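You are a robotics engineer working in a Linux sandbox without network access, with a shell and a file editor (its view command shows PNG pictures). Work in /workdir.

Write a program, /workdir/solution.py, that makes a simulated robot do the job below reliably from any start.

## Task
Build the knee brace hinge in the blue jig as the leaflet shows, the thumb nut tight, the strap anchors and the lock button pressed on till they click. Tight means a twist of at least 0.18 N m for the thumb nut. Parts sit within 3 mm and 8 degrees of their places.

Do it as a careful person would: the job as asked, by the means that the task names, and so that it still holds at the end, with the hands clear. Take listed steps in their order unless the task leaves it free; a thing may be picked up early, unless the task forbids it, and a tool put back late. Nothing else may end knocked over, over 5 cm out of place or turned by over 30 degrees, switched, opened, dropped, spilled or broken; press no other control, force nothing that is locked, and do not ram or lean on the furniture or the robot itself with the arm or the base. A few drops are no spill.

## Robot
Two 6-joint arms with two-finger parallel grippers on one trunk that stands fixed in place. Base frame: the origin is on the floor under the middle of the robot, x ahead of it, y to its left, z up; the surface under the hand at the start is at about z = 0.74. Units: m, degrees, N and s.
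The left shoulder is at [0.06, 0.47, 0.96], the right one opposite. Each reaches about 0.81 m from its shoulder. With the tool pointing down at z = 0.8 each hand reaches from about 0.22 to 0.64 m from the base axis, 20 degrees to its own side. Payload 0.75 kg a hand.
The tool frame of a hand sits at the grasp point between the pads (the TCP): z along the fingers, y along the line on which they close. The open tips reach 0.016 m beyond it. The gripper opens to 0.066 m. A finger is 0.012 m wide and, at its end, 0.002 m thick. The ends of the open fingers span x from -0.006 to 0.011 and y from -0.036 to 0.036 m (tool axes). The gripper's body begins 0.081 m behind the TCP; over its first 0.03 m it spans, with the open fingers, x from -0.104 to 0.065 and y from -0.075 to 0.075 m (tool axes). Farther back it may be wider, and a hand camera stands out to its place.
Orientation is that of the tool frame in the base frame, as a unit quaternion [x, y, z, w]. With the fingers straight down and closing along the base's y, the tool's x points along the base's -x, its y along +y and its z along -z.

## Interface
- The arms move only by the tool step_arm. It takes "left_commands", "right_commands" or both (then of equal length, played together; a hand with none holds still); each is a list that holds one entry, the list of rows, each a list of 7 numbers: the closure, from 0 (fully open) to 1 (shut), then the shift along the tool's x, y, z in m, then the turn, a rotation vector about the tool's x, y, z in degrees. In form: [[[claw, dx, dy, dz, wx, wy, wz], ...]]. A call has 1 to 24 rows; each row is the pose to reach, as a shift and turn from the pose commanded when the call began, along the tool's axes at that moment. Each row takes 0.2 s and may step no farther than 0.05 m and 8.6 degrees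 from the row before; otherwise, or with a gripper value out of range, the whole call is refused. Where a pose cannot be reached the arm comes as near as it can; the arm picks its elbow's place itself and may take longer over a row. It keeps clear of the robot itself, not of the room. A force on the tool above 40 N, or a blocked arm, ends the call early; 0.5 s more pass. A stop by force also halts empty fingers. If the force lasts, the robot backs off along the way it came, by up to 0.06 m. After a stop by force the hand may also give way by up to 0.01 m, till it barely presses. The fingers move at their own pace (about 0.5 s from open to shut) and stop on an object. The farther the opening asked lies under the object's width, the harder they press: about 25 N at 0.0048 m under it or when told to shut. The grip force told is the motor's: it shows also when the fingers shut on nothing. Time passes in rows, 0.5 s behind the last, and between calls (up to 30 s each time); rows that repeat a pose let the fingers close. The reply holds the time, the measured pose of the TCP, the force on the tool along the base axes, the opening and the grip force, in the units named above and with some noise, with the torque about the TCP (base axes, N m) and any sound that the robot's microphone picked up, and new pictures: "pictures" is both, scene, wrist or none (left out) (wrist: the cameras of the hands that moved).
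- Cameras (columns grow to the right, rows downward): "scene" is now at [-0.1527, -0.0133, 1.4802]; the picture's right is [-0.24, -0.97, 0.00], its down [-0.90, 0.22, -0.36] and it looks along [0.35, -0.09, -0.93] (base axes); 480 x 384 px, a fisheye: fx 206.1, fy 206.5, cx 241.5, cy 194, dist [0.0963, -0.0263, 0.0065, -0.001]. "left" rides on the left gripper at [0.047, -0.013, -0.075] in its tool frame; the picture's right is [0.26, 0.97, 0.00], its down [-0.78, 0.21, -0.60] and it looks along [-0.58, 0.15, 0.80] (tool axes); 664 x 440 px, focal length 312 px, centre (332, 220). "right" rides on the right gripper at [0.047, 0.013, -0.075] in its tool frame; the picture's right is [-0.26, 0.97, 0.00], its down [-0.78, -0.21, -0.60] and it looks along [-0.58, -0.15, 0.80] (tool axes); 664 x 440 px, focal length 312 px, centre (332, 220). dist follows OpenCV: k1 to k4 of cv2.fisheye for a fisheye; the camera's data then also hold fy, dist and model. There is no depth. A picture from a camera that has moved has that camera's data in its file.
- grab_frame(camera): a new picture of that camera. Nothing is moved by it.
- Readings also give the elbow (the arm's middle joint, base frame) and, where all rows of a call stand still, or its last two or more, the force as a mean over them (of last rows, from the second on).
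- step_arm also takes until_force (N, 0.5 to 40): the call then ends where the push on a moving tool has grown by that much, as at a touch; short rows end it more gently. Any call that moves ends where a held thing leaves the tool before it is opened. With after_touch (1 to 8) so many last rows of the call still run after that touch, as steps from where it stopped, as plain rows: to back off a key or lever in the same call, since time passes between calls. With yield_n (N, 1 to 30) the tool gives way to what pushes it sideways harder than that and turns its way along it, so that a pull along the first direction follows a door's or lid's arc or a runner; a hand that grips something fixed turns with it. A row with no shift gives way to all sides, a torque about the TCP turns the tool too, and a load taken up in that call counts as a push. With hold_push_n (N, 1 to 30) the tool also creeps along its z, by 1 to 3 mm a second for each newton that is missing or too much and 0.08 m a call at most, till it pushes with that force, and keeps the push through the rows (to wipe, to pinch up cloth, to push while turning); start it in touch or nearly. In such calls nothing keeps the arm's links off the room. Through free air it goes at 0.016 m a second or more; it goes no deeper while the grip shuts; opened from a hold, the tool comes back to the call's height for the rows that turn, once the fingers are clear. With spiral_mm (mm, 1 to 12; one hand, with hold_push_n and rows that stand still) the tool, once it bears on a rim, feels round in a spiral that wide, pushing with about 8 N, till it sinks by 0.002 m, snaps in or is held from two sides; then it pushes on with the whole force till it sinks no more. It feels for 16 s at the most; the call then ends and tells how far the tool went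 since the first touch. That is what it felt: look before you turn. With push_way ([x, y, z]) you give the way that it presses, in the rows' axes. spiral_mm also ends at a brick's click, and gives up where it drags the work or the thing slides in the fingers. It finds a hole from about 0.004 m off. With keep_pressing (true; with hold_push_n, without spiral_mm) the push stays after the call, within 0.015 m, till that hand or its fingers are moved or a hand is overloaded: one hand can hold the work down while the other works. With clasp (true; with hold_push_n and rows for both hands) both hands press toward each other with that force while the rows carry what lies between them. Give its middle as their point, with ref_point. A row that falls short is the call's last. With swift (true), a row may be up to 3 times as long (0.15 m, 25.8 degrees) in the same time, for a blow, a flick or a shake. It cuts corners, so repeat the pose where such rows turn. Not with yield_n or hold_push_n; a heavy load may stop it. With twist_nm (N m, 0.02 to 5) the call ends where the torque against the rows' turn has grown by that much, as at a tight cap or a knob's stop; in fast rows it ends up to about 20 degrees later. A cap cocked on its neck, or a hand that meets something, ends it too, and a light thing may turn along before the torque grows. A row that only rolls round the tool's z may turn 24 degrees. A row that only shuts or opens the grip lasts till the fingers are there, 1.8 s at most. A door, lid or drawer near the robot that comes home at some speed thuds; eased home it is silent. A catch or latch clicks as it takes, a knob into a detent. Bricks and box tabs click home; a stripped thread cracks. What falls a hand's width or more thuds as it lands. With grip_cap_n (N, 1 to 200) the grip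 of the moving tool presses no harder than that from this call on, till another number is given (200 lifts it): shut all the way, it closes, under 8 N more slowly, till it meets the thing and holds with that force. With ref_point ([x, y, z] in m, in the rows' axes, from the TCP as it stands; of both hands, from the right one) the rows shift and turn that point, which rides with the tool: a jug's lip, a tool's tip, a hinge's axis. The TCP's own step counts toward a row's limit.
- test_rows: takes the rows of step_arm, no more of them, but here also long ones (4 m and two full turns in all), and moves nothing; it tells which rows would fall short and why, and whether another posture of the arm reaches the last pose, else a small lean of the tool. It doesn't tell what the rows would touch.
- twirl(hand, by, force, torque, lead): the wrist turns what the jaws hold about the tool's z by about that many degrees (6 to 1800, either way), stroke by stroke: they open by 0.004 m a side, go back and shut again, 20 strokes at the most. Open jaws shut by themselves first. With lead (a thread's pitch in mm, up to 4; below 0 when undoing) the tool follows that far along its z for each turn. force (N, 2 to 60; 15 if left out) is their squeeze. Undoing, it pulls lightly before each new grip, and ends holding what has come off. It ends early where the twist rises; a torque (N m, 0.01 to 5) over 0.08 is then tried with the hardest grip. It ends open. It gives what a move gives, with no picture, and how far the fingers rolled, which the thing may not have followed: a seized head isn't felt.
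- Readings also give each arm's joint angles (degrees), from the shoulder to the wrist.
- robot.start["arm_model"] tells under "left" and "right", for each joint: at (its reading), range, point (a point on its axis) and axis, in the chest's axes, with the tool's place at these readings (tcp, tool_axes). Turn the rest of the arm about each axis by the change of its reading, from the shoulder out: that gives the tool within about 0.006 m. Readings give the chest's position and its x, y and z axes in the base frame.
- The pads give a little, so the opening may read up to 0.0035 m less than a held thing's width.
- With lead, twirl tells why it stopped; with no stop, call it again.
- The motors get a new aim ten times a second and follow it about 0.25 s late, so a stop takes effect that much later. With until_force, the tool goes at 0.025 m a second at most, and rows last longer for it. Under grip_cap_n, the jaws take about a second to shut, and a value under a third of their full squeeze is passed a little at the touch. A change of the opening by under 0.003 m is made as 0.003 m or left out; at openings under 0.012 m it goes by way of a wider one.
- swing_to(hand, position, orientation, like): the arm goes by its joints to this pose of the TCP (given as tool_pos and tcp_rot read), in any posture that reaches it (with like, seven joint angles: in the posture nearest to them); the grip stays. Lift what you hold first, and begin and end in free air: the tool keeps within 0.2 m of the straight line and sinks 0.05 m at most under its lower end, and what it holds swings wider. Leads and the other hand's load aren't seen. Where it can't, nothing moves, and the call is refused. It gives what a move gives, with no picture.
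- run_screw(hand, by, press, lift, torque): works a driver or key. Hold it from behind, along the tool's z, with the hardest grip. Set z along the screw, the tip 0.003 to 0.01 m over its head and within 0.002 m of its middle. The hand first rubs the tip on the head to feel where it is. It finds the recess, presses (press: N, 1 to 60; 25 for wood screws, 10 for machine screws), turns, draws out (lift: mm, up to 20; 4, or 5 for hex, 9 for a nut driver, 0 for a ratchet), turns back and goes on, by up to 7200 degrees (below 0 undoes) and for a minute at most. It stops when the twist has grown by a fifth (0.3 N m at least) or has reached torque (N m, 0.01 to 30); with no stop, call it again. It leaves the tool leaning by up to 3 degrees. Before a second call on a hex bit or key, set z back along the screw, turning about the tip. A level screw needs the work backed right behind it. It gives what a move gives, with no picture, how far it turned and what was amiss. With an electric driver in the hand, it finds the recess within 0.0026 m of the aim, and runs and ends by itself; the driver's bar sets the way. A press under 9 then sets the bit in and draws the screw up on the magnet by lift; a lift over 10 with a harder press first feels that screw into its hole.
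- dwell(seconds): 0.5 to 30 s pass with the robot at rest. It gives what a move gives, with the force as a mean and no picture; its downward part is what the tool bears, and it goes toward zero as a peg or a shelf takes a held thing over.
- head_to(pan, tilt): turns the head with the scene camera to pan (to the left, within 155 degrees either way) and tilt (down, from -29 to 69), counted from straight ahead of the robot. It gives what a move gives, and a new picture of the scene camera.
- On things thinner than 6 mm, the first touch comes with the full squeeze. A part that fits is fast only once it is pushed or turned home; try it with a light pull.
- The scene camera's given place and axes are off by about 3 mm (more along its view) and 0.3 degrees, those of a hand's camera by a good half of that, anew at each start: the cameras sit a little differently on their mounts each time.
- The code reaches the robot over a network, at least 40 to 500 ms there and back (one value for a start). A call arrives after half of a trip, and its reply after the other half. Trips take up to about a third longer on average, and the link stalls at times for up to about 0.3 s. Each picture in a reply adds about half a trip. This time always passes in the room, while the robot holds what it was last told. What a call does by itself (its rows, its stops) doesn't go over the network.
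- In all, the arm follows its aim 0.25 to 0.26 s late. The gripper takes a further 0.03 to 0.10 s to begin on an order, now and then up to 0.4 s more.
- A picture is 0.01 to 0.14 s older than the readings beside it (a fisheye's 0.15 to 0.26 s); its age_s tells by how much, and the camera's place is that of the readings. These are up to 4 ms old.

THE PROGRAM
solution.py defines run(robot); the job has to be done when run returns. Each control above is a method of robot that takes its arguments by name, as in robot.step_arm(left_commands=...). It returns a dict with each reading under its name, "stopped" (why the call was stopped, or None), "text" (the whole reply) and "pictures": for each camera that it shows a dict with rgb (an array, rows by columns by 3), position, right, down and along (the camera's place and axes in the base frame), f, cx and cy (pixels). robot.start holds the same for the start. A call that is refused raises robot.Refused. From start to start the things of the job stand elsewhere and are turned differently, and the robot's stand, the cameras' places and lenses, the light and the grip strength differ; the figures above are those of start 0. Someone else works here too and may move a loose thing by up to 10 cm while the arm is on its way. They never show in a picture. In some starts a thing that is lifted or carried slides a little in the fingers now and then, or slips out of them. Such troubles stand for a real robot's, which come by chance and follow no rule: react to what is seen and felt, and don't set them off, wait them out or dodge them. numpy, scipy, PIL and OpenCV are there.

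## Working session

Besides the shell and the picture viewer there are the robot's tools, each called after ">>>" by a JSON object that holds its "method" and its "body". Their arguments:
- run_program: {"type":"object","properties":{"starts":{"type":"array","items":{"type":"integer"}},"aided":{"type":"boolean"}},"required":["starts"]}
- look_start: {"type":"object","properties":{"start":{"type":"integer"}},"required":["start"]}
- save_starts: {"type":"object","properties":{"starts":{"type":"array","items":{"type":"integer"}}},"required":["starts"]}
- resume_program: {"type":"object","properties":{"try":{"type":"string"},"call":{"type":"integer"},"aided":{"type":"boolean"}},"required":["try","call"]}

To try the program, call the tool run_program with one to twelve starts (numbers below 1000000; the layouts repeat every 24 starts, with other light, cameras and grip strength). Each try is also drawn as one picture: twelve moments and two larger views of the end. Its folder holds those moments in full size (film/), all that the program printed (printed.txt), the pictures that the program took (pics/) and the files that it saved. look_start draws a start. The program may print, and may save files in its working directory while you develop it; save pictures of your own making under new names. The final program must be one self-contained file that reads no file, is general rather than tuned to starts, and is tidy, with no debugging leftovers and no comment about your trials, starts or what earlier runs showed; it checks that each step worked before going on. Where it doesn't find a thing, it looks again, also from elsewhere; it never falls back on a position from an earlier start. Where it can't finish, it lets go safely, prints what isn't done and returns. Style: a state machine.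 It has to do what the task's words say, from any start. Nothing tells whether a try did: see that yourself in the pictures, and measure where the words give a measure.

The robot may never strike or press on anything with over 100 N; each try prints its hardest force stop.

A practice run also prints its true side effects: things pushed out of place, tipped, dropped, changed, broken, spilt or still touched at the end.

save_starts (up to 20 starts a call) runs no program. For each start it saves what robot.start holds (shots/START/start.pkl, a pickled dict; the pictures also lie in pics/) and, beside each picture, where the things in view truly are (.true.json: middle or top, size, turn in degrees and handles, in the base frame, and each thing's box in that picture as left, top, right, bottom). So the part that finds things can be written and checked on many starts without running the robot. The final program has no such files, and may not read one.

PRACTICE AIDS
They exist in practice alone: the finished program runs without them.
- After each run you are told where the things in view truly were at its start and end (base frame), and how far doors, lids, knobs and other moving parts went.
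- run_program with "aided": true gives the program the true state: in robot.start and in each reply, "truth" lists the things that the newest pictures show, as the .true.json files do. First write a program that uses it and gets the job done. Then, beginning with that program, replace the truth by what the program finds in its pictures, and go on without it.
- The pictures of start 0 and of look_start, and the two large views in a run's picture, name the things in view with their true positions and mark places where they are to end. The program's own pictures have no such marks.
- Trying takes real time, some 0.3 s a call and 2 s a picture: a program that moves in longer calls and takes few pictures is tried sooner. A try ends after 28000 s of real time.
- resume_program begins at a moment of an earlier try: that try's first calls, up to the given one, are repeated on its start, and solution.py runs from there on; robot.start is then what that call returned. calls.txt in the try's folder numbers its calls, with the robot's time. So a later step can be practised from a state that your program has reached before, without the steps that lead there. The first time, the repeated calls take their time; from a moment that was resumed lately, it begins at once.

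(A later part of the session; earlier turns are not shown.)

View /tmp/a.png

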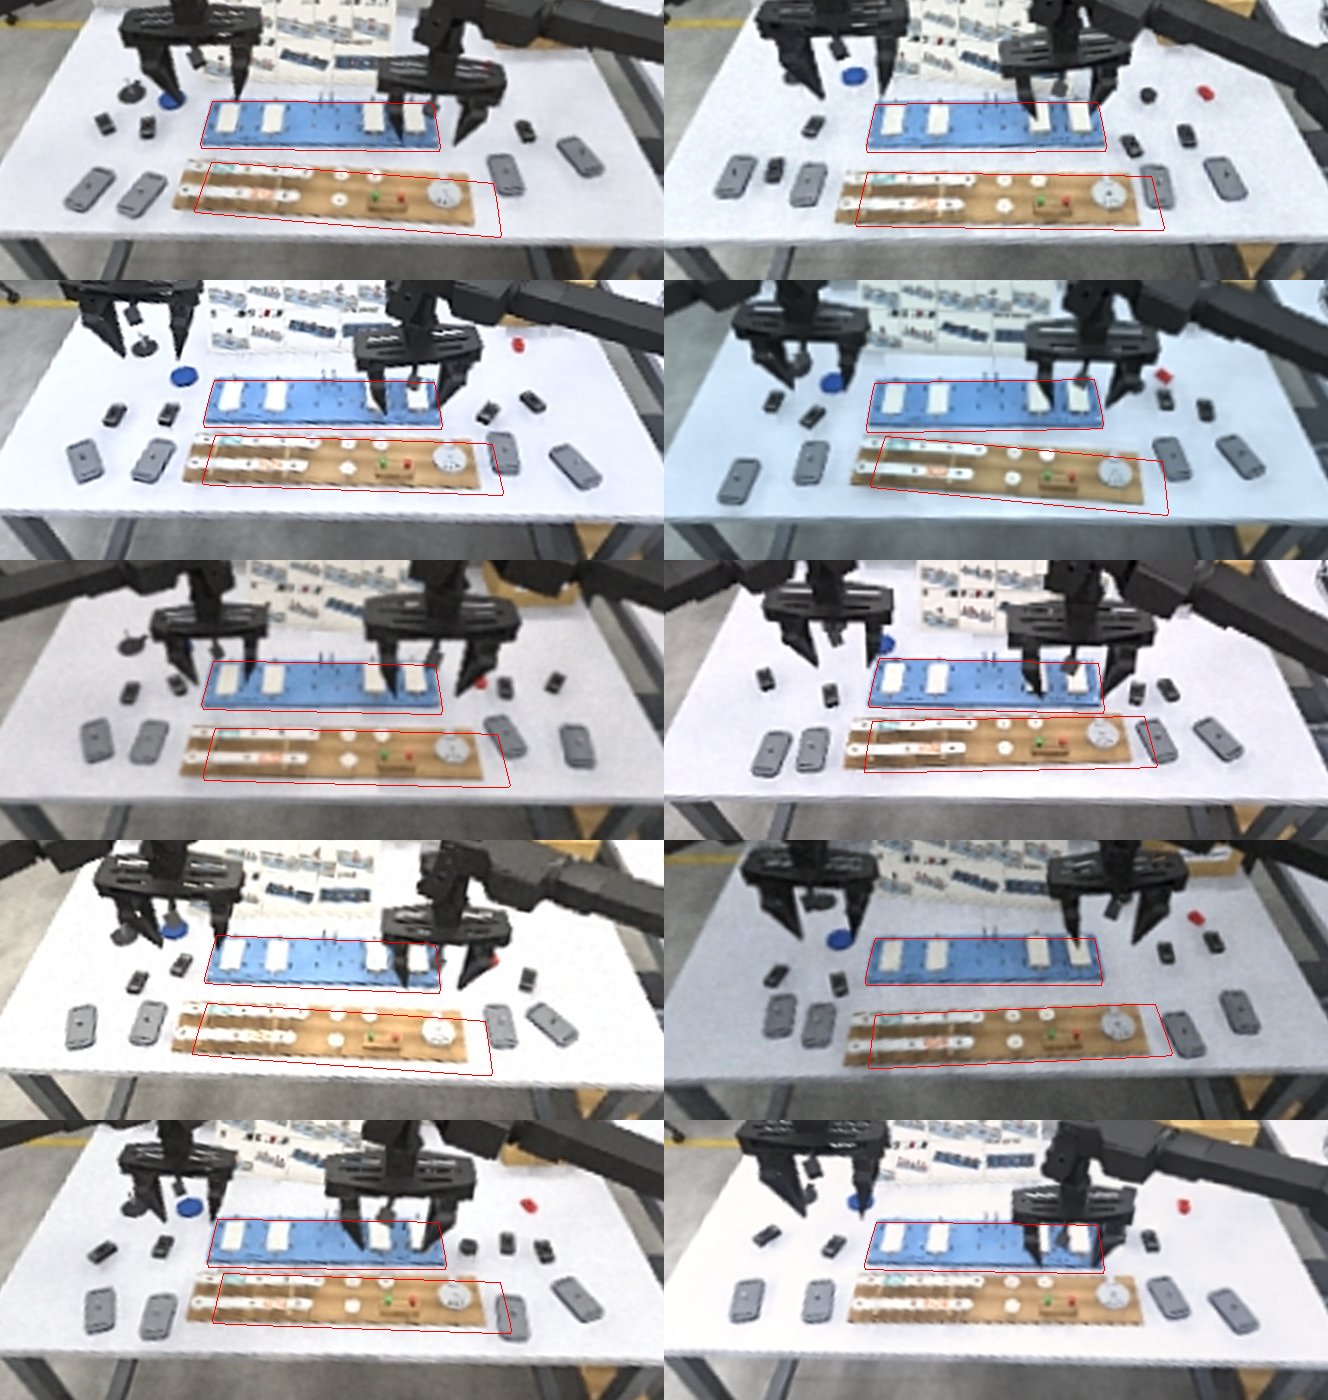

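```bash
cd /workdir; wc -l src/*.py dev/*.py; cat src/a_geometry.py src/b_models.py
```

```text
  172 src/a_geometry.py
  122 src/b_models.py
  315 src/c_vision.py
   64 src/d_arm_model.py
  148 src/e_belief.py
  179 src/f_arm.py
  118 src/g_scene.py
   17 dev/armerr.py
   22 dev/armerr2.py
   45 dev/ba0.py
   48 dev/base0.py
    6 dev/dyn.py
   11 dev/dyn2.py
   30 dev/dyn3.py
    8 dev/dyn4.py
   11 dev/dyn5.py
   22 dev/dyn6.py
   38 dev/fit_finger.py
   92 dev/fit_model.py
   22 dev/lib.py
   20 dev/mfit.py
   54 dev/models_p.py
   17 dev/mont.py
   12 dev/t_scene.py
   17 dev/t_start.py
   16 dev/u.py
 1626 total
import itertools
from collections import namedtuple

import cv2
import numpy as np
from scipy.spatial import ConvexHull
from scipy.spatial.transform import Rotation

MM = 0.001
DEG = np.pi / 180
TABLE_Z = 0.74
HANDS = ("left", "right")
SIDE = {"left": 1.0, "right": -1.0}


# ---------------------------------------------------------------- poses (4 x 4 matrices)

def turn(vector):
    return cv2.Rodrigues(np.asarray(vector, float))[0]


def turn_vector(matrix):
    return Rotation.from_matrix(matrix).as_rotvec()


def rot_y(angle):
    return turn([0.0, angle, 0.0])


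def rot_z(angle):
    return turn([0.0, 0.0, angle])


def pose(position=(0, 0, 0), rotation=None):
    result = np.eye(4)
    result[:3, 3] = position
    if rotation is not None:
        result[:3, :3] = rotation
    return result


def inverse(t):
    return pose(-t[:3, :3].T @ t[:3, 3], t[:3, :3].T)


def apply(t, points):
    return np.asarray(points) @ t[:3, :3].T + t[:3, 3]


def nudge(t, step):
    """Shift by step[:3] and turn by step[3:] about the pose's own origin, in its parent's axes."""
    return pose(t[:3, 3] + step[:3], turn(step[3:]) @ t[:3, :3])


def gap(a, b):
    """The step that nudges b to a."""
    return np.r_[a[:3, 3] - b[:3, 3], turn_vector(a[:3, :3] @ b[:3, :3].T)]


def shifted(t, shift):
    return pose(t[:3, 3] + shift, t[:3, :3])


def raised(t, height):
    return shifted(t, [0, 0, height])


def yaw_of(t):
    return np.arctan2(t[1, 0] - t[0, 1], t[0, 0] + t[1, 1])


def tilt_of(t):
    return np.arccos(np.clip(t[2, 2], -1, 1))


def wrap(angle, period=2 * np.pi):
    return (angle + period / 2) % period - period / 2


def norm(vector):
    return float(np.linalg.norm(vector))


def spread(shift, tilt, yaw=None, height=None):
    """Covariance of a pose step."""
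    height = shift if height is None else height
    yaw = tilt if yaw is None else yaw
    return np.diag(np.square([shift, shift, height, tilt, tilt, yaw]))


def lever(arm):
    """Takes a step about one point to the same step about a point that lies arm away."""
    result = np.eye(6)
    result[:3, 3:] = np.cross(np.eye(3), -np.asarray(arm, float))
    return result


def both_halves(rotation):
    """Takes a step into other axes."""
    return np.kron(np.eye(2), rotation)


# ---------------------------------------------------------------- convex solids

class Solid:
    """A convex piece of a thing. Corners are given in mm."""

    def __init__(self, corners, colour, seen=True):
        self.corners = np.asarray(corners, float) * MM
        self.colour = colour
        self.seen = seen
        hull = ConvexHull(self.corners)
        self.planes = hull.equations[np.unique(hull.equations.round(5), axis=0, return_index=True)[1]]
        self.triangles = self.corners[hull.simplices]

    def skin(self, spacing):
        """Points all over its surface."""
        points = []
        for triangle in self.triangles:
            count = int(np.linalg.norm(triangle - np.roll(triangle, 1, 0), axis=1).max() / spacing * 1.5) + 1
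            shares = np.array([(i, j, count - i - j) for i in range(count + 1) for j in range(count + 1 - i)]) / count
            points.append(shares @ triangle)
        points = np.vstack(points)
        return np.vstack([self.corners, points[np.unique(np.rint(points / spacing), axis=0, return_index=True)[1]]])


def ring(radius, x=0.0, y=0.0, sides=None, phase=0.0):
    sides = sides or (12 if radius < 3 else 20 if radius < 8 else 44)
    angles = (np.arange(sides) + phase) * 2 * np.pi / sides
    return np.c_[x + radius * np.cos(angles), y + radius * np.sin(angles)]


def oblong(length, width, x=0.0, y=0.0, round_=0.0):
    """Outline that is length long along x, with points along long sides so that it can be cut at the camera."""
    a, b = length / 2 - round_, width / 2 - round_
    if round_:
        arc = np.linspace(0, np.pi / 2, 6)
        quarter = np.c_[a + round_ * np.cos(arc), b + round_ * np.sin(arc)]
    else:
        quarter = np.array([[a, b]])
    along_x = [[u, width / 2] for u in np.arange(0, a - 5, 20)] if length > 70 else []
    along_y = [[length / 2, v] for v in np.arange(0, b - 5, 20)] if width > 70 else []
    quarter = np.vstack([quarter, *along_x, *along_y])
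    return np.vstack([quarter * s for s in ((1, 1), (1, -1), (-1, 1), (-1, -1))]) + [x, y]


def stack(colour, *levels, seen=True):
    """The solid spanned by outlines at heights."""
    return Solid(np.vstack([np.c_[line, np.full(len(line), z)] for line, z in levels]), colour, seen)


def prism(colour, outline, low, high, seen=True):
    return stack(colour, (outline, low), (outline, high), seen=seen)


def mark(colour, outline, z, layer=1):
    return prism(colour, outline, z, z + 0.03 * layer)


def peg(x, y, radius, low, high, tip, point):
    """A steel pin whose last tip mm taper to the radius point."""
    sides = len(ring(radius))
    return stack("steel", (ring(radius, x, y), low), (ring(radius, x, y), high - tip), (ring(point, x, y, sides), high))


def fill_hull(image, pixels, value):
    hull = cv2.convexHull(np.clip(pixels * 16, -1e6, 1e6).round().astype(np.int32))
    cv2.fillConvexPoly(image, hull, value, shift=4)


def grown(image, cells):
    return cv2.dilate(image, cv2.getStructuringElement(cv2.MORPH_ELLIPSE, (2 * cells + 1, 2 * cells + 1)))


# ---------------------------------------------------------------- what the things look like (mm)

# Colour of each surface as a share of the table's (red, green, blue), and how much its brightness varies.
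COLOURS = {
    "unknown": (0.6, 0.6, 0.6, 3.0), "table": (0.95, 0.95, 0.95, 0.12), "finger": (0.17, 0.17, 0.16, 0.5),
    "blue": (0.48, 0.7, 0.92, 0.15), "block": (1.05, 1.05, 0.95, 0.1), "block side": (0.7, 0.7, 0.65, 0.25),
    "steel": (0.62, 0.64, 0.66, 0.35), "wood": (0.8, 0.6, 0.35, 0.25), "navy": (0.14, 0.3, 0.68, 0.25),
    "black": (0.24, 0.24, 0.23, 0.25), "nylon": (1.1, 1.1, 1.0, 0.1), "bore": (0.55, 0.55, 0.5, 0.35),
    "alu": (0.95, 0.97, 0.95, 0.15), "hole": (0.35, 0.3, 0.25, 0.5), "teal": (0.35, 0.8, 0.8, 0.2),
    "orange": (1.1, 0.65, 0.35, 0.2), "grey": (0.75, 0.77, 0.77, 0.12), "grey side": (0.5, 0.5, 0.5, 0.25),
    "red": (0.85, 0.22, 0.2, 0.25), "green": (0.25, 0.65, 0.3, 0.25), "foam": (0.12, 0.14, 0.28, 0.3),
    "shell": (0.6, 0.62, 0.64, 0.18), "slot": (0.25, 0.25, 0.25, 0.3), "brass": (0.55, 0.38, 0.1, 0.35),
    "dark": (0.08, 0.07, 0.07, 0.5), "strip": (0.65, 0.65, 0.62, 0.4), "dark red": (0.35, 0.08, 0.07, 0.4),
}
SIGNS = list(itertools.product((1, -1), repeat=2))
NESTS = ((195, 19), (105, 19), (-95, 26), (-175, 26))
WASHER_PEGS = ((28.5, -80), (28.5, -20), (-28.5, -20))
PIN_HOLES = {"green pin": (-18.6, 10.75), "red pin": (-18.6, -10.75)}


def jig_solids():
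    solids = [prism("blue", oblong(121.6, 458, 0, 10), 0, 12.2)]
    for y, top in NESTS:
        outline = oblong(80, 37.8, 0, y)
        solids += [prism("block side", outline, 12.2, top), mark("block", outline, top)]
        pins = [(51.2, 0), (-51.2, 0)] + [(28 * s, 28.5 * t) for s, t in SIGNS]
        solids += [peg(a, y + b, 2.8, 12.2, top + 9, 2, 1.9) for a, b in pins]
    solids += [peg(38.1, 10.6 * s, 2.8, 12.2, 55.6, 2, 1.9) for s in (1, -1)]
    solids += [peg(23.15 * s, 23.15 * t, 2.8, 12.2, 28.5, 2, 1.9) for s, t in SIGNS]
    return solids + [prism("steel", ring(3.9, 51.8 * s, 10 + 221 * t), 12.2, 16.7) for s, t in SIGNS]


def tray_solids():
    solids = [prism("wood", oblong(110, 519.4, 1.5, 9.8), 0, 7.3), prism("wood", oblong(20, 62, -28.5, -102, 3), 7.3, 22)]
    solids += [prism("wood", oblong(94.5, 7, 0, y), 7.3, 18) for y in (110, 235)]
    for x, y in WASHER_PEGS + ((-4.8, -200),):
        solids += [prism("wood", ring(6, x, y), 7.3, 18), prism("steel", ring(3, x, y), 18, 23.3, seen=False)]
    return solids


def tabbed(colour, radius, width, low, high):
    return [prism(colour, ring(radius), low, high), prism(colour, oblong(24, width, 32), low, high)]


def bar_solids(end, holes, label):
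    outline = np.vstack([ring(10.85, 0, end - 10.85 * np.sign(end)), oblong(21.7, abs(end) - 10.85, 0, (end - 10.85 * np.sign(end)) / 2)])
    return [prism("alu", outline, 0, 4), prism("alu", ring(13.7), 0, 4.01), mark("hole", ring(4.5), 4),
            *[mark("hole", ring(4.75, 0, y), 4) for y in holes], mark(label, oblong(15.7, 39.7, 0, sum(holes) / 2), 4)]


def plate_solids():
    holes = [ring(3.45, *hole) for hole in (*PIN_HOLES.values(), (-21.5, 0))] + [ring(4.45)]
    return tabbed("grey side", 29, 14.1, 0, 8) + tabbed("grey", 29, 14.1, 8, 8.03) + [mark("hole", hole, 8, 2) for hole in holes]


def pin_solids(colour):
    head = stack(colour, (ring(5.1), 24.9), (ring(5.85), 25.7), (ring(5.85), 34.2), (ring(5.1), 35))
    return [head, prism("steel", ring(3.1), 0, 24.9)]


def cuff_solids():
    outline = oblong(94.7, 49.5, round_=12)
    return [prism("foam", outline, 0, 5.6), prism("shell", outline, 5.6, 11.5), peg(0, 0, 4.05, 11.5, 26, 2.9, 1.6),
            *[mark("slot", oblong(4, 34, x), 11.5) for x in (38, -38)]]


def nut_solids():
    return [prism("black", ring(17.8, sides=12), 12, 24), prism("brass", ring(8.6, sides=24), 0, 12), mark("dark", ring(4.1), 24)]


def button_solids():
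    return [prism("red", oblong(33.2, 21.3, round_=4), 4, 15), prism("red", oblong(29, 15.7), 0, 4), mark("dark red", ring(4.5), 15)]


def anchor_solids():
    return [prism("black", oblong(51.2, 27.4, round_=3.3), 3.5, 15), prism("black", oblong(49.8, 21.6), 0, 3.5),
            mark("dark", ring(4.5), 15), *[mark("strip", oblong(5.4, 22.2, x), 15) for x in (18.6, -18.6)]]


def finger_solids(side):
    """One finger of the shut gripper, in the tool's frame."""
    tip = [[x, y, 16] for x in (8.8, -1.07) for y in (-0.24, 1.27)]
    middle = [[-18, 4.28, -33], [-18, 17.87, -33], [18.89, 4.79, -33], [18.89, 21.77, -33]]
    back = list(itertools.product((-27, 21), (6, 27), (-57,)))
    knuckle = [[x, y, z] for x, z in ring(9, 19, -49) for y in (5, 28)]
    root = list(itertools.product((-27, 21), (6, 30), (-81,)))
    pieces = (tip + middle, middle + back, back + knuckle + root)
    return [Solid(np.multiply(piece, [1, side, 1]), "finger", seen=piece is pieces[0]) for piece in pieces]


FINGERS = {side: finger_solids(side) for side in (1, -1)}
PALM = [prism("finger", oblong(50, 150, -2), -111, -81, seen=False), prism("finger", oblong(64, 64), -200, -111, seen=False),
        prism("finger", oblong(80, 50, -64), -150, -95, seen=False)]
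LENS = [prism("finger", oblong(40, 60, 45), -105, -75, seen=False)]
TABLE = [prism("table", oblong(700, 1300), -20, 0, seen=False)]

# period: the turn in degrees after which a thing looks the same (0: round). grips: where the fingertips may take it,
# each as (direction of the hand in degrees, place along y, height, width between the fingers).
Kind = namedtuple("Kind", "solids period grips")
KINDS = {
    "jig": Kind(jig_solids(), 360, []),
    "tray": Kind(tray_solids(), 360, []),
    "cuff": Kind(cuff_solids(), 180, [(0, 0, 8.5, 50)]),
    "pad": Kind([prism("navy", ring(28.5), 0, 10)], 0, [(0, 0, 8.5, 58)]),
    "hub": Kind(tabbed("black", 28.7, 13.4, 0, 5.6) + [peg(0, 0, 3.9, 5.6, 46, 2, 3.1)], 360,
                [(way, 0, 36, 8) for way in range(-90, 91, 6)]),
    "washer": Kind([prism("nylon", ring(13), 0, 3), mark("bore", ring(4.5), 3)], 0, [(0, 0, 1.5, 26)]),
    "thigh bar": Kind(bar_solids(221.3, (105, 195), "teal") + [peg(0, 55, 4, 4, 13, 2.4, 2.1)], 360,
                      [(-90, y, 2, 22) for y in range(105, 166, 10)]),
    "calf bar": Kind(bar_solids(-198.7, (-95, -175), "orange"), 360, [(90, -y, 2, 22) for y in range(95, 166, 10)]),
    "plate": Kind(plate_solids(), 360, [(way, 0, 4.5, 58) for way in range(-60, 61, 6)]),
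    "green pin": Kind(pin_solids("green"), 0, [(0, 0, 31, 12)]),
    "red pin": Kind(pin_solids("red"), 0, [(0, 0, 31, 12)]),
    "nut": Kind(nut_solids(), 30, [(15, 0, 20, 35)]),
    "button": Kind(button_solids(), 180, [(0, 0, 10, 22), (90, 0, 10, 34)]),
    "anchor": Kind(anchor_solids(), 180, [(0, 0, 10, 28), (90, 0, 10, 52)]),
}
TRAY_PLACES = [("washer", *at, 18) for at in WASHER_PEGS] + [
    ("plate", -4.8, -200, 18), ("green pin", -28.5, -80.8, 8), ("red pin", -28.5, -122.8, 8),
    ("thigh bar", 28.8, 45, 18), ("calf bar", -26.2, 250, 18)]
```

```bash
cd /workdir; cat src/c_vision.py src/d_arm_model.py
```

```text
# ---------------------------------------------------------------- pictures and edges

def table_white(rgb):
    """The colour of the table: the bluer ones among the brightest greys."""
    colours = rgb[::4, ::4].reshape(-1, 3) + 1.0
    level = colours.mean(1)
    greys = colours[np.ptp(colours, axis=1) < 0.25 * level]
    greys = greys[greys.mean(1) > 0.75 * np.percentile(greys.mean(1), 97)] if len(greys) else colours
    blueness = greys[:, 2] / greys[:, 0]
    return np.median(greys[blueness >= np.percentile(blueness, 40)], 0)


class Shot:
    """A hand camera's picture with its colours scaled so that the table is white."""

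    def __init__(self, picture, white):
        self.f = picture["f"]
        self.centre = np.array([picture["cx"], picture["cy"]]) - 0.5
        self.image = cv2.GaussianBlur(picture["rgb"].astype(np.float32) / np.float32(white), (0, 0), 0.6)
        self.size = np.array(self.image.shape[1::-1])
        self.slopes = None
        self.likenesses = {}

    def project(self, points):
        return points[..., :2] / np.maximum(points[..., 2:], 1e-4) * self.f + self.centre

    def rays(self, pixels):
        return np.c_[(pixels - self.centre) / self.f, np.ones(len(pixels))]

    def inside(self, pixels, margin=4):
        return ((pixels > margin) & (pixels < self.size - 1 - margin)).all(-1)

    def colours(self, pixels):
        return cv2.remap(self.image, pixels.astype(np.float32), None, cv2.INTER_LINEAR, borderMode=cv2.BORDER_REPLICATE)

    def likeness(self, colour):
        """For every second pixel, how well it has this colour (0 to 1)."""
        if colour not in self.likenesses:
            off = self.image[::2, ::2] - COLOUR_MEAN[colour]
            self.likenesses[colour] = 1 / (1 + np.square((off @ COLOUR_WEIGHT[colour] * off).sum(-1) / 10))
        return self.likenesses[colour]

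    def slope_at(self, pixels):
        if self.slopes is None:
            soft = cv2.GaussianBlur(self.image, (0, 0), 1.5)
            self.slopes = np.dstack([cv2.Sobel(soft, -1, 1, 0, scale=0.5), cv2.Sobel(soft, -1, 0, 1, scale=0.5)])
        index = np.clip(np.rint(pixels).astype(int), 0, self.size - 1)
        return self.slopes[index[..., 1], index[..., 0]]


def contrast_table():
    """For each pair of colours: the direction that tells them apart best, scaled to 1, and how clear that is."""
    means = np.array([COLOURS[c][:3] for c in COLOURS])
    covs = [np.outer(m, m) * COLOURS[c][3] ** 2 + np.eye(3) * (0.02 + 0.03 * m.mean()) ** 2 for c, m in zip(COLOURS, means)]
    way, clear = np.zeros((len(means), len(means), 3)), np.zeros((len(means), len(means)))
    for i, j in itertools.permutations(range(len(means)), 2):
        direction = np.linalg.solve(covs[i] + covs[j], means[i] - means[j])
        strength = direction @ (means[i] - means[j]) + 1e-9
        way[i, j] = direction / strength
        noise = 0.012 * norm(way[i, j])
        clear[i, j] = min(1.0, np.sqrt(strength) / 2.5, 0.08 / noise) if strength > 0.8 else 0.0
    return means, np.linalg.inv(covs), way, clear


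COLOUR_INDEX = {name: i for i, name in enumerate(COLOURS)}
COLOUR_MEAN, COLOUR_WEIGHT, COLOUR_WAY, COLOUR_CLEAR = contrast_table()


class Sketch:
    """How a list of (solids, pose in the camera) would appear in a shot."""

    def __init__(self, shot, things):
        self.shot = shot
        self.things = things
        self.pieces = []
        for owner, (solids, place) in enumerate(things):
            for solid in solids:
                corners = apply(place, solid.corners)
                ahead = np.flatnonzero(corners[:, 2] > 0.004)
                if len(ahead) < 3:
                    continue
                pixels = shot.project(corners[ahead])
                low, high = pixels.min(0), pixels.max(0)
                if len(ahead) < len(corners):
                    low, high = low - 2000, high + 2000
                if (high > 0).all() and (low < shot.size).all():
                    self.pieces.append((owner, solid, ahead, pixels, low, high))
        self.colours = np.array([COLOUR_INDEX[p[1].colour] for p in self.pieces] + [COLOUR_INDEX["unknown"]])

    def cast(self, pixels):
        """Index of the piece that each pixel shows (-1 for none), and its depth."""
        rays = self.shot.rays(pixels)
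        depth, hit = np.full(len(rays), np.inf), np.full(len(rays), -1)
        u, v = pixels[:, 0], pixels[:, 1]
        for k, (owner, solid, _, _, low, high) in enumerate(self.pieces):
            near = np.flatnonzero((u >= low[0]) & (u <= high[0]) & (v >= low[1]) & (v <= high[1]))
            if len(near):
                place = self.things[owner][1]
                normals = solid.planes[:, :3] @ place[:3, :3].T
                slope = rays[near] @ normals.T + 1e-12
                reach = (normals @ place[:3, 3] - solid.planes[:, 3]) / slope
                enter = np.where(slope < 0, reach, 0).max(1)
                leave = np.where(slope > 0, reach, np.inf).min(1)
                first = (enter < leave) & (enter > 0) & (enter < depth[near])
                depth[near[first]], hit[near[first]] = enter[first], k
        return hit, depth

    def edges(self, spacing=4.0):
        """Points on the visible outlines of the first thing, where the colour should change."""
        found = [np.zeros((0, 6))]
        place = self.things[0][1]
        for k, (owner, solid, ahead, pixels, _, _) in enumerate(self.pieces):
            if owner > 0 or not solid.seen:
                continue
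            hull = cv2.convexHull(pixels.astype(np.float32), returnPoints=False)[:, 0]
            after = np.roll(hull, -1)
            sides = pixels[after] - pixels[hull]
            lengths = np.linalg.norm(sides, axis=1) + 1e-9
            useful = np.minimum(lengths, 700)
            ends = np.cumsum(useful)
            at = np.arange(spacing / 2, ends[-1], spacing if ends[-1] < 700 else 2 * spacing)
            side = np.searchsorted(ends, at)
            part = 1 - (ends[side] - at) / useful[side]
            first, second = ahead[hull[side]], ahead[after[side]]
            depths = apply(place, solid.corners)[:, 2]
            part = part * depths[first] / (part * depths[first] + (1 - part) * depths[second])
            points = solid.corners[first] * (1 - part[:, None]) + solid.corners[second] * part[:, None]
            normals = (sides / lengths[:, None])[side][:, ::-1] * [1, -1]
            found.append(np.c_[np.full(len(at), k), points, normals])
        found = np.vstack(found)
        found = found[self.shot.inside(self.shot.project(apply(place, found[:, 1:4])))]
        piece, points, normals = found[:, 0].astype(int), apply(place, found[:, 1:4]), found[:, 4:]
        offsets = np.array([-2.5, -0.4, 0.4, 2.5, -6.0, 6.0])
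        hit, depth = self.cast((self.shot.project(points) + offsets[:, None, None] * normals).reshape(-1, 2))
        hit, depth = hit.reshape(6, -1), depth.reshape(6, -1)
        colour = self.colours[hit]
        finger = colour == COLOUR_INDEX["finger"]
        keep = (hit[1] == piece) & (colour[2] == colour[3]) & (COLOUR_CLEAR[colour[1], colour[2]] > 0)
        keep &= (colour[0] == colour[1]) | (COLOUR_CLEAR[colour[0], colour[1]] < 0.5)
        keep &= depth[2] > points[:, 2] - 0.002
        keep &= finger[1] | ~(finger[2] | (finger & (depth < points[:, 2] + 0.004)).any(0))
        return Edges(found[keep, 1:4], normals[keep], colour[1][keep], colour[2][keep])


Edges = namedtuple("Edges", "point normal inner outer")


def unlike(colours, index):
    """Squared distance of colours (points by samples by 3) from the colour expected at each point."""
    off = colours - COLOUR_MEAN[index][:, None]
    return (off @ COLOUR_WEIGHT[index] * off).sum(-1)


def find_edges(shot, edges, pixels, reach):
    """Along each normal: the offset of the best-fitting colour step, and how convincing it is (0 to 1)."""
    reach = np.broadcast_to(reach, len(pixels))
    span = int(np.ceil(reach.max())) + 4
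    offsets = np.arange(-span, span + 0.1, 0.5)
    line = pixels[:, None] + offsets[:, None] * edges.normal[:, None]
    along = edges.normal[:, None, ::-1] * [1, -1]
    profile = (shot.colours(line) + shot.colours(line + along) + shot.colours(line - along)) / 3
    value = np.einsum("nkc,nc->nk", profile, COLOUR_WAY[edges.inner, edges.outer])
    step = (value[:, 2:-8] + value[:, 3:-7] - value[:, 7:-3] - value[:, 8:-2]) / 2
    offsets = offsets[5:-5]
    fitting = 1 / (1 + (unlike(profile[:, :-10], edges.inner) + unlike(profile[:, 10:], edges.outer)) / 25)
    peak = np.zeros(step.shape, bool)
    peak[:, 1:-1] = (step[:, 1:-1] >= step[:, :-2]) & (step[:, 1:-1] > step[:, 2:])
    quality = np.clip(step / 0.45, 0, 1) * np.minimum(1.4 * fitting, 1) * peak * (step > 0.1)
    best = np.clip((quality * np.exp(-np.square(offsets / reach[:, None]))).argmax(1), 1, len(offsets) - 2)
    rows = np.arange(len(best))
    before, here, after = step[rows, best - 1], step[rows, best], step[rows, best + 1]
    fine = np.clip(0.5 * (before - after) / np.minimum(before - 2 * here + after, -1e-6), -0.5, 0.5)
    offset = offsets[best] + 0.5 * fine
    return offset, quality[rows, best] * (np.abs(offset) < 1.3 * reach)


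def best_shift(shot, edges, pixels, reach):
    """The shift of the whole sketch, up to reach pixels, that lays its edges on the picture's."""
    pick = np.arange(0, len(pixels), max(1, len(pixels) // 250))
    pattern = -np.einsum("nd,nc->ndc", edges.normal[pick], COLOUR_WAY[edges.inner[pick], edges.outer[pick]]).reshape(-1, 6)
    steps = np.arange(-(reach // 2) * 2, reach + 1, 2.0)
    shifts = np.array(list(itertools.product(steps, steps)))
    response = np.einsum("snk,nk->sn", shot.slope_at(pixels[pick] + shifts[:, None]), pattern.astype(np.float32))
    score = np.clip(response, -0.2, 0.6) @ COLOUR_CLEAR[edges.inner[pick], edges.outer[pick]]
    return shifts[(score * (1 - 0.15 * (shifts ** 2).sum(1) / reach ** 2)).argmax()]


def pixel_slopes(shot, points):
    """How the pixels of points (camera frame) move with a shift and a turn of them about the camera."""
    x, y, z = points.T
    zero = np.zeros(len(z))
    by_shift = (shot.f / z)[:, None, None] * np.stack([np.c_[zero + 1, zero, -x / z], np.c_[zero, zero + 1, -y / z]], 1)
    return np.concatenate([by_shift, np.cross(points[:, None], by_shift)], 2)


# place: the thing's pose in the camera. A step d from there costs d' weight d / 2 - pull' d.
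# support: the share of its edges that the picture bears out. count: how many of those there are.
Fit = namedtuple("Fit", "place weight pull support count")


def fit_thing(shot, solids, start, prior, others, carried=()):
    """Lay a thing's edges on the picture, from the pose start with covariance prior. Carried things move with it."""
    place, stiffness = start, np.linalg.inv(prior)
    edges, reach = None, None
    for stage, narrowing in enumerate((None, 1.0, 0.8, 0.55, 0.35, 0.2)):
        if stage in (0, 4) or norm(gap(place, sketched)[:3]) > 0.002 or norm(gap(place, sketched)[3:]) > 0.03:
            sketched = place
            edges = Sketch(shot, [(solids, place)] + [(s, place @ p) for s, p in carried] + others).edges()
        if len(edges.point) < 10:
            return Fit(place, np.zeros((6, 6)), np.zeros(6), 0.0, 0.0)
        points = apply(place, edges.point)
        pixels = shot.project(points)
        slopes = pixel_slopes(shot, points) @ lever(-place[:3, 3])
        if stage == 0:
            mean = slopes.mean(0)
            doubt = mean @ prior @ mean.T
            reach = min(11.0, 3 * np.sqrt(np.einsum("ndi,ij,ndj->", slopes, prior, slopes) / len(pixels) / 2))
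            if np.trace(doubt) > 8:
                shift = best_shift(shot, edges, pixels, min(70, 2.2 * np.sqrt(np.trace(doubt))))
                place = nudge(place, prior @ mean.T @ np.linalg.solve(doubt + np.eye(2), shift))
                off_mean = slopes - mean
                reach = min(reach, 4 + 2.5 * np.sqrt(np.einsum("ndi,ij,ndj->", off_mean, prior, off_mean) / len(pixels) / 2))
            continue
        now = max(2.5, reach * narrowing)
        offset, quality = find_edges(shot, edges, pixels, now)
        per_mm = shot.f * MM / points[:, 2]
        clear = COLOUR_CLEAR[edges.inner, edges.outer]
        noise = np.hypot(0.25 * now, 0.2 * per_mm)
        weights = quality * clear / (noise ** 2 + offset ** 2)
        rows = np.c_[np.einsum("nd,ndk->nk", edges.normal, slopes), np.hypot(0.25, 0.1 * per_mm)]
        weight, pull = rows.T @ (rows * weights[:, None]), rows.T @ (weights * offset)
        swelling = weight[:6, 6] / (weight[6, 6] + 1)
        weight, pull = weight[:6, :6] - np.outer(swelling, weight[6, :6]), pull[:6] - swelling * pull[6]
        step = np.linalg.solve(weight + stiffness, pull + stiffness @ gap(start, place))
        place, pull = nudge(place, step), pull - weight @ step
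    good = clear @ ((quality > 0.25) & (np.abs(offset - rows[:, :6] @ step) < 0.9 + 0.25 * per_mm))
    size = np.ptp(edges.point, axis=0).max() + 0.005
    softer = np.linalg.inv(np.eye(6) + weight @ spread(0.1 * MM, 0.15 * MM / size))
    return Fit(place, softer @ weight, softer @ pull, good / (clear.sum() + 2), good)


# ---------------------------------------------------------------- finding things

class Pattern:
    """Points on a thing's top with their colours, and points just beside it."""

    def __init__(self, solids):
        corners = np.vstack([solid.corners for solid in solids])
        cell = max(0.7 * MM, np.ptp(corners, axis=0).max() / 250)
        origin = corners[:, :2].min(0) - 14 * cell
        owner = np.zeros((np.ptp(corners[:, :2], axis=0) / cell + 29).astype(int)[::-1], np.uint8)
        solids = sorted(solids, key=lambda solid: solid.corners[:, 2].max())
        for k, solid in enumerate(solids):
            fill_hull(owner, (solid.corners[:, :2] - origin) / cell, k + 1)
        tops = np.array([0] + [solid.corners[:, 2].max() for solid in solids])
        colours = np.array([0] + [COLOUR_INDEX[solid.colour] for solid in solids])

        def some(mask, count):
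            cells = np.argwhere(mask)
            cells = cells[np.random.default_rng(0).permutation(len(cells))[:count]]
            return cells[:, ::-1] * cell + origin, owner[tuple(cells.T)]

        inner, which = some((owner > 0) & (grown(owner, 2) == 255 - grown(255 - owner, 2)), 70)
        self.inner, self.colours = np.c_[inner, tops[which]], colours[which]
        self.main = np.bincount(self.colours).argmax()
        beside = some((grown(owner, 8) > 0) & (grown(owner, 4) == 0), 40)[0]
        self.beside = [np.c_[beside, np.full(len(beside), z)] for z in (0, np.median(self.inner[:, 2]))]


def spot(shot, camera, hidden, pattern, places, yaws):
    """Of upright poses at these places and yaws, the best-looking ones that lie apart, as (score, pose)."""
    view = inverse(camera)

    def sample(points, colour):
        pixels = shot.project(points)
        index = np.clip(pixels / 2, 0, np.array(hidden.shape[::-1]) - 1).astype(int)
        unseen = hidden[index[..., 1], index[..., 0]] | ~shot.inside(pixels, 1) | (points[..., 2] < 0.02)
        return np.where(unseen, 0.25, shot.likeness(colour)[index[..., 1], index[..., 0]])

    centres = apply(view, places)
    probes = pattern.inner[pattern.colours == pattern.main][:12] @ view[:3, :3].T
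    likely = sample(centres[:, None] + probes, pattern.main).mean(1) > 0.33
    places, centres = places[likely], centres[likely]
    scores = np.zeros((len(places), len(yaws)))
    for k, yaw in enumerate(yaws):
        axes = (view[:3, :3] @ rot_z(yaw)).T
        for colour in np.unique(pattern.colours):
            scores[:, k] += sample(centres[:, None] + pattern.inner[pattern.colours == colour] @ axes, colour).sum(1)
        spill = np.minimum(*[sample(centres[:, None] + points @ axes, pattern.main) for points in pattern.beside])
        scores[:, k] = scores[:, k] / len(pattern.inner) - spill.mean(1)
    found = []
    while len(found) < 5 and scores.size and scores.max() > 0.3:
        at, k = np.unravel_index(scores.argmax(), scores.shape)
        found.append((scores[at, k], pose(places[at], rot_z(yaws[k]))))
        scores[np.linalg.norm(places - places[at], axis=1) < 0.022] = 0
    return found


def straightened(picture, target):
    """The head's fisheye picture as a plain camera aimed at target would take it."""
    along = np.subtract(target, picture["position"])
    right = np.cross(along, [0, 0, 1])
    axes = np.array([v / norm(v) for v in (right, np.cross(along, right), along)])
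    old = np.array([[picture["f"], 0, picture["cx"] - 0.5], [0, picture["fy"], picture["cy"] - 0.5], [0, 0, 1]])
    new = np.array([[520.0, 0, 331.5], [0, 520.0, 139.5], [0, 0, 1]])
    maps = cv2.fisheye.initUndistortRectifyMap(old, np.array(picture["dist"], float), axes @ picture_pose(picture)[:3, :3], new, (664, 280), cv2.CV_32F)
    return dict(rgb=cv2.remap(picture["rgb"], *maps, cv2.INTER_CUBIC), position=picture["position"],
                right=axes[0], down=axes[1], along=axes[2], f=520.0, cx=332, cy=140)


def picture_pose(picture):
    axes = np.array([picture["right"], picture["down"], picture["along"]]).T
    return pose(picture["position"], Rotation.from_matrix(axes).as_matrix())


# ---------------------------------------------------------------- the arms' geometry

UPPER_ARM, FOREARM, HAND = 0.3059, 0.3, 0.2
JOINT_LOW = np.array([-175, -92, 1, -175, -105, -175]) * DEG
JOINT_HIGH = np.array([175, 81, 166, 175, 126, 175]) * DEG
JOINT_ZERO = np.array([0, 11.31, -11.31, 0, 0, 0]) * DEG


def shoulder(hand):
    return np.array([0.06, 0.47 * SIDE[hand], 0.96])


def forward(hand, q):
    """The tool's pose at these joint angles, and how a step of it follows from a step of the joints."""
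    side = SIDE[hand]
    axes = ([0, 0, -side], [0, 1, 0], [0, 1, 0], [0, 0, -side], [0, 1, 0], [0, 0, -side])
    links = (0, UPPER_ARM, FOREARM, 0, 0, HAND)
    rotation, point, joints = np.eye(3), shoulder(hand), []
    for axis, angle, link in zip(axes, q, links):
        joints.append((point, rotation @ axis))
        rotation = rotation @ turn(np.multiply(axis, angle))
        point = point + rotation[:, 2] * link
    points, ways = np.array(joints).transpose(1, 0, 2)
    return pose(point, rotation), np.c_[np.cross(ways, point - points), ways].T


def joints_for(hand, tool, near=None):
    """Elbow-up joint angles for a tool pose; of the two wrist postures, the one that is nearer to near."""
    side = SIDE[hand]
    wrist = tool[:3, 3] - HAND * tool[:3, 2] - shoulder(hand)
    length = min(norm(wrist), UPPER_ARM + FOREARM - 1e-6)
    heading = np.arctan2(wrist[1], wrist[0])
    elbow = np.arccos(np.clip((length ** 2 - UPPER_ARM ** 2 - FOREARM ** 2) / (2 * UPPER_ARM * FOREARM), -1, 1))
    lift = np.arctan2(norm(wrist[:2]), wrist[2]) - np.arctan2(FOREARM * np.sin(elbow), UPPER_ARM + FOREARM * np.cos(elbow))
    rest = (rot_z(heading) @ rot_y(lift + elbow)).T @ tool[:3, :3]
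    roll, bend, spin = np.arctan2(rest[1, 2], rest[0, 2]), np.arccos(np.clip(rest[2, 2], -1, 1)), np.arctan2(rest[2, 1], -rest[2, 0])
    options = [np.array([-side * heading, lift, elbow, wrap(-side * (roll + flip)), bend * sign, wrap(-side * (spin + flip))])
               for flip, sign in ((0, 1), (np.pi, -1))]
    if near is None:
        return min(options, key=lambda q: abs(q[3]))
    return min(options, key=lambda q: np.abs(q - near)[3:].sum())


def weight_torques(hand, q):
    """About what the arm's own weight asks of each joint."""
    tool, slopes = forward(hand, q)
    torques = slopes.T @ lever(-0.11 * tool[:3, 2]).T @ [0, 0, -9.0, 0, 0, 0]
    return torques + np.array([0, 3.8 * np.sin(q[1]), 0, 0, 0, 0]) + np.array([0, 1.4, 1.4, 0, 0, 0]) * np.sin(q[1] + q[2])


def leaning(heading, tilt):
    """The tool's orientation with the fingers leaning toward heading by tilt, and closing level."""
    return rot_z(heading) @ rot_y(-tilt) @ np.diag([-1.0, 1.0, -1.0])


def heading_to(hand, point):
    return np.arctan2(point[1] - shoulder(hand)[1], point[0] - shoulder(hand)[0])


def stretch(hand, tool):
    """How far the wrist would be from the shoulder."""
    return norm(tool[:3, 3] - HAND * tool[:3, 2] - shoulder(hand))
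```

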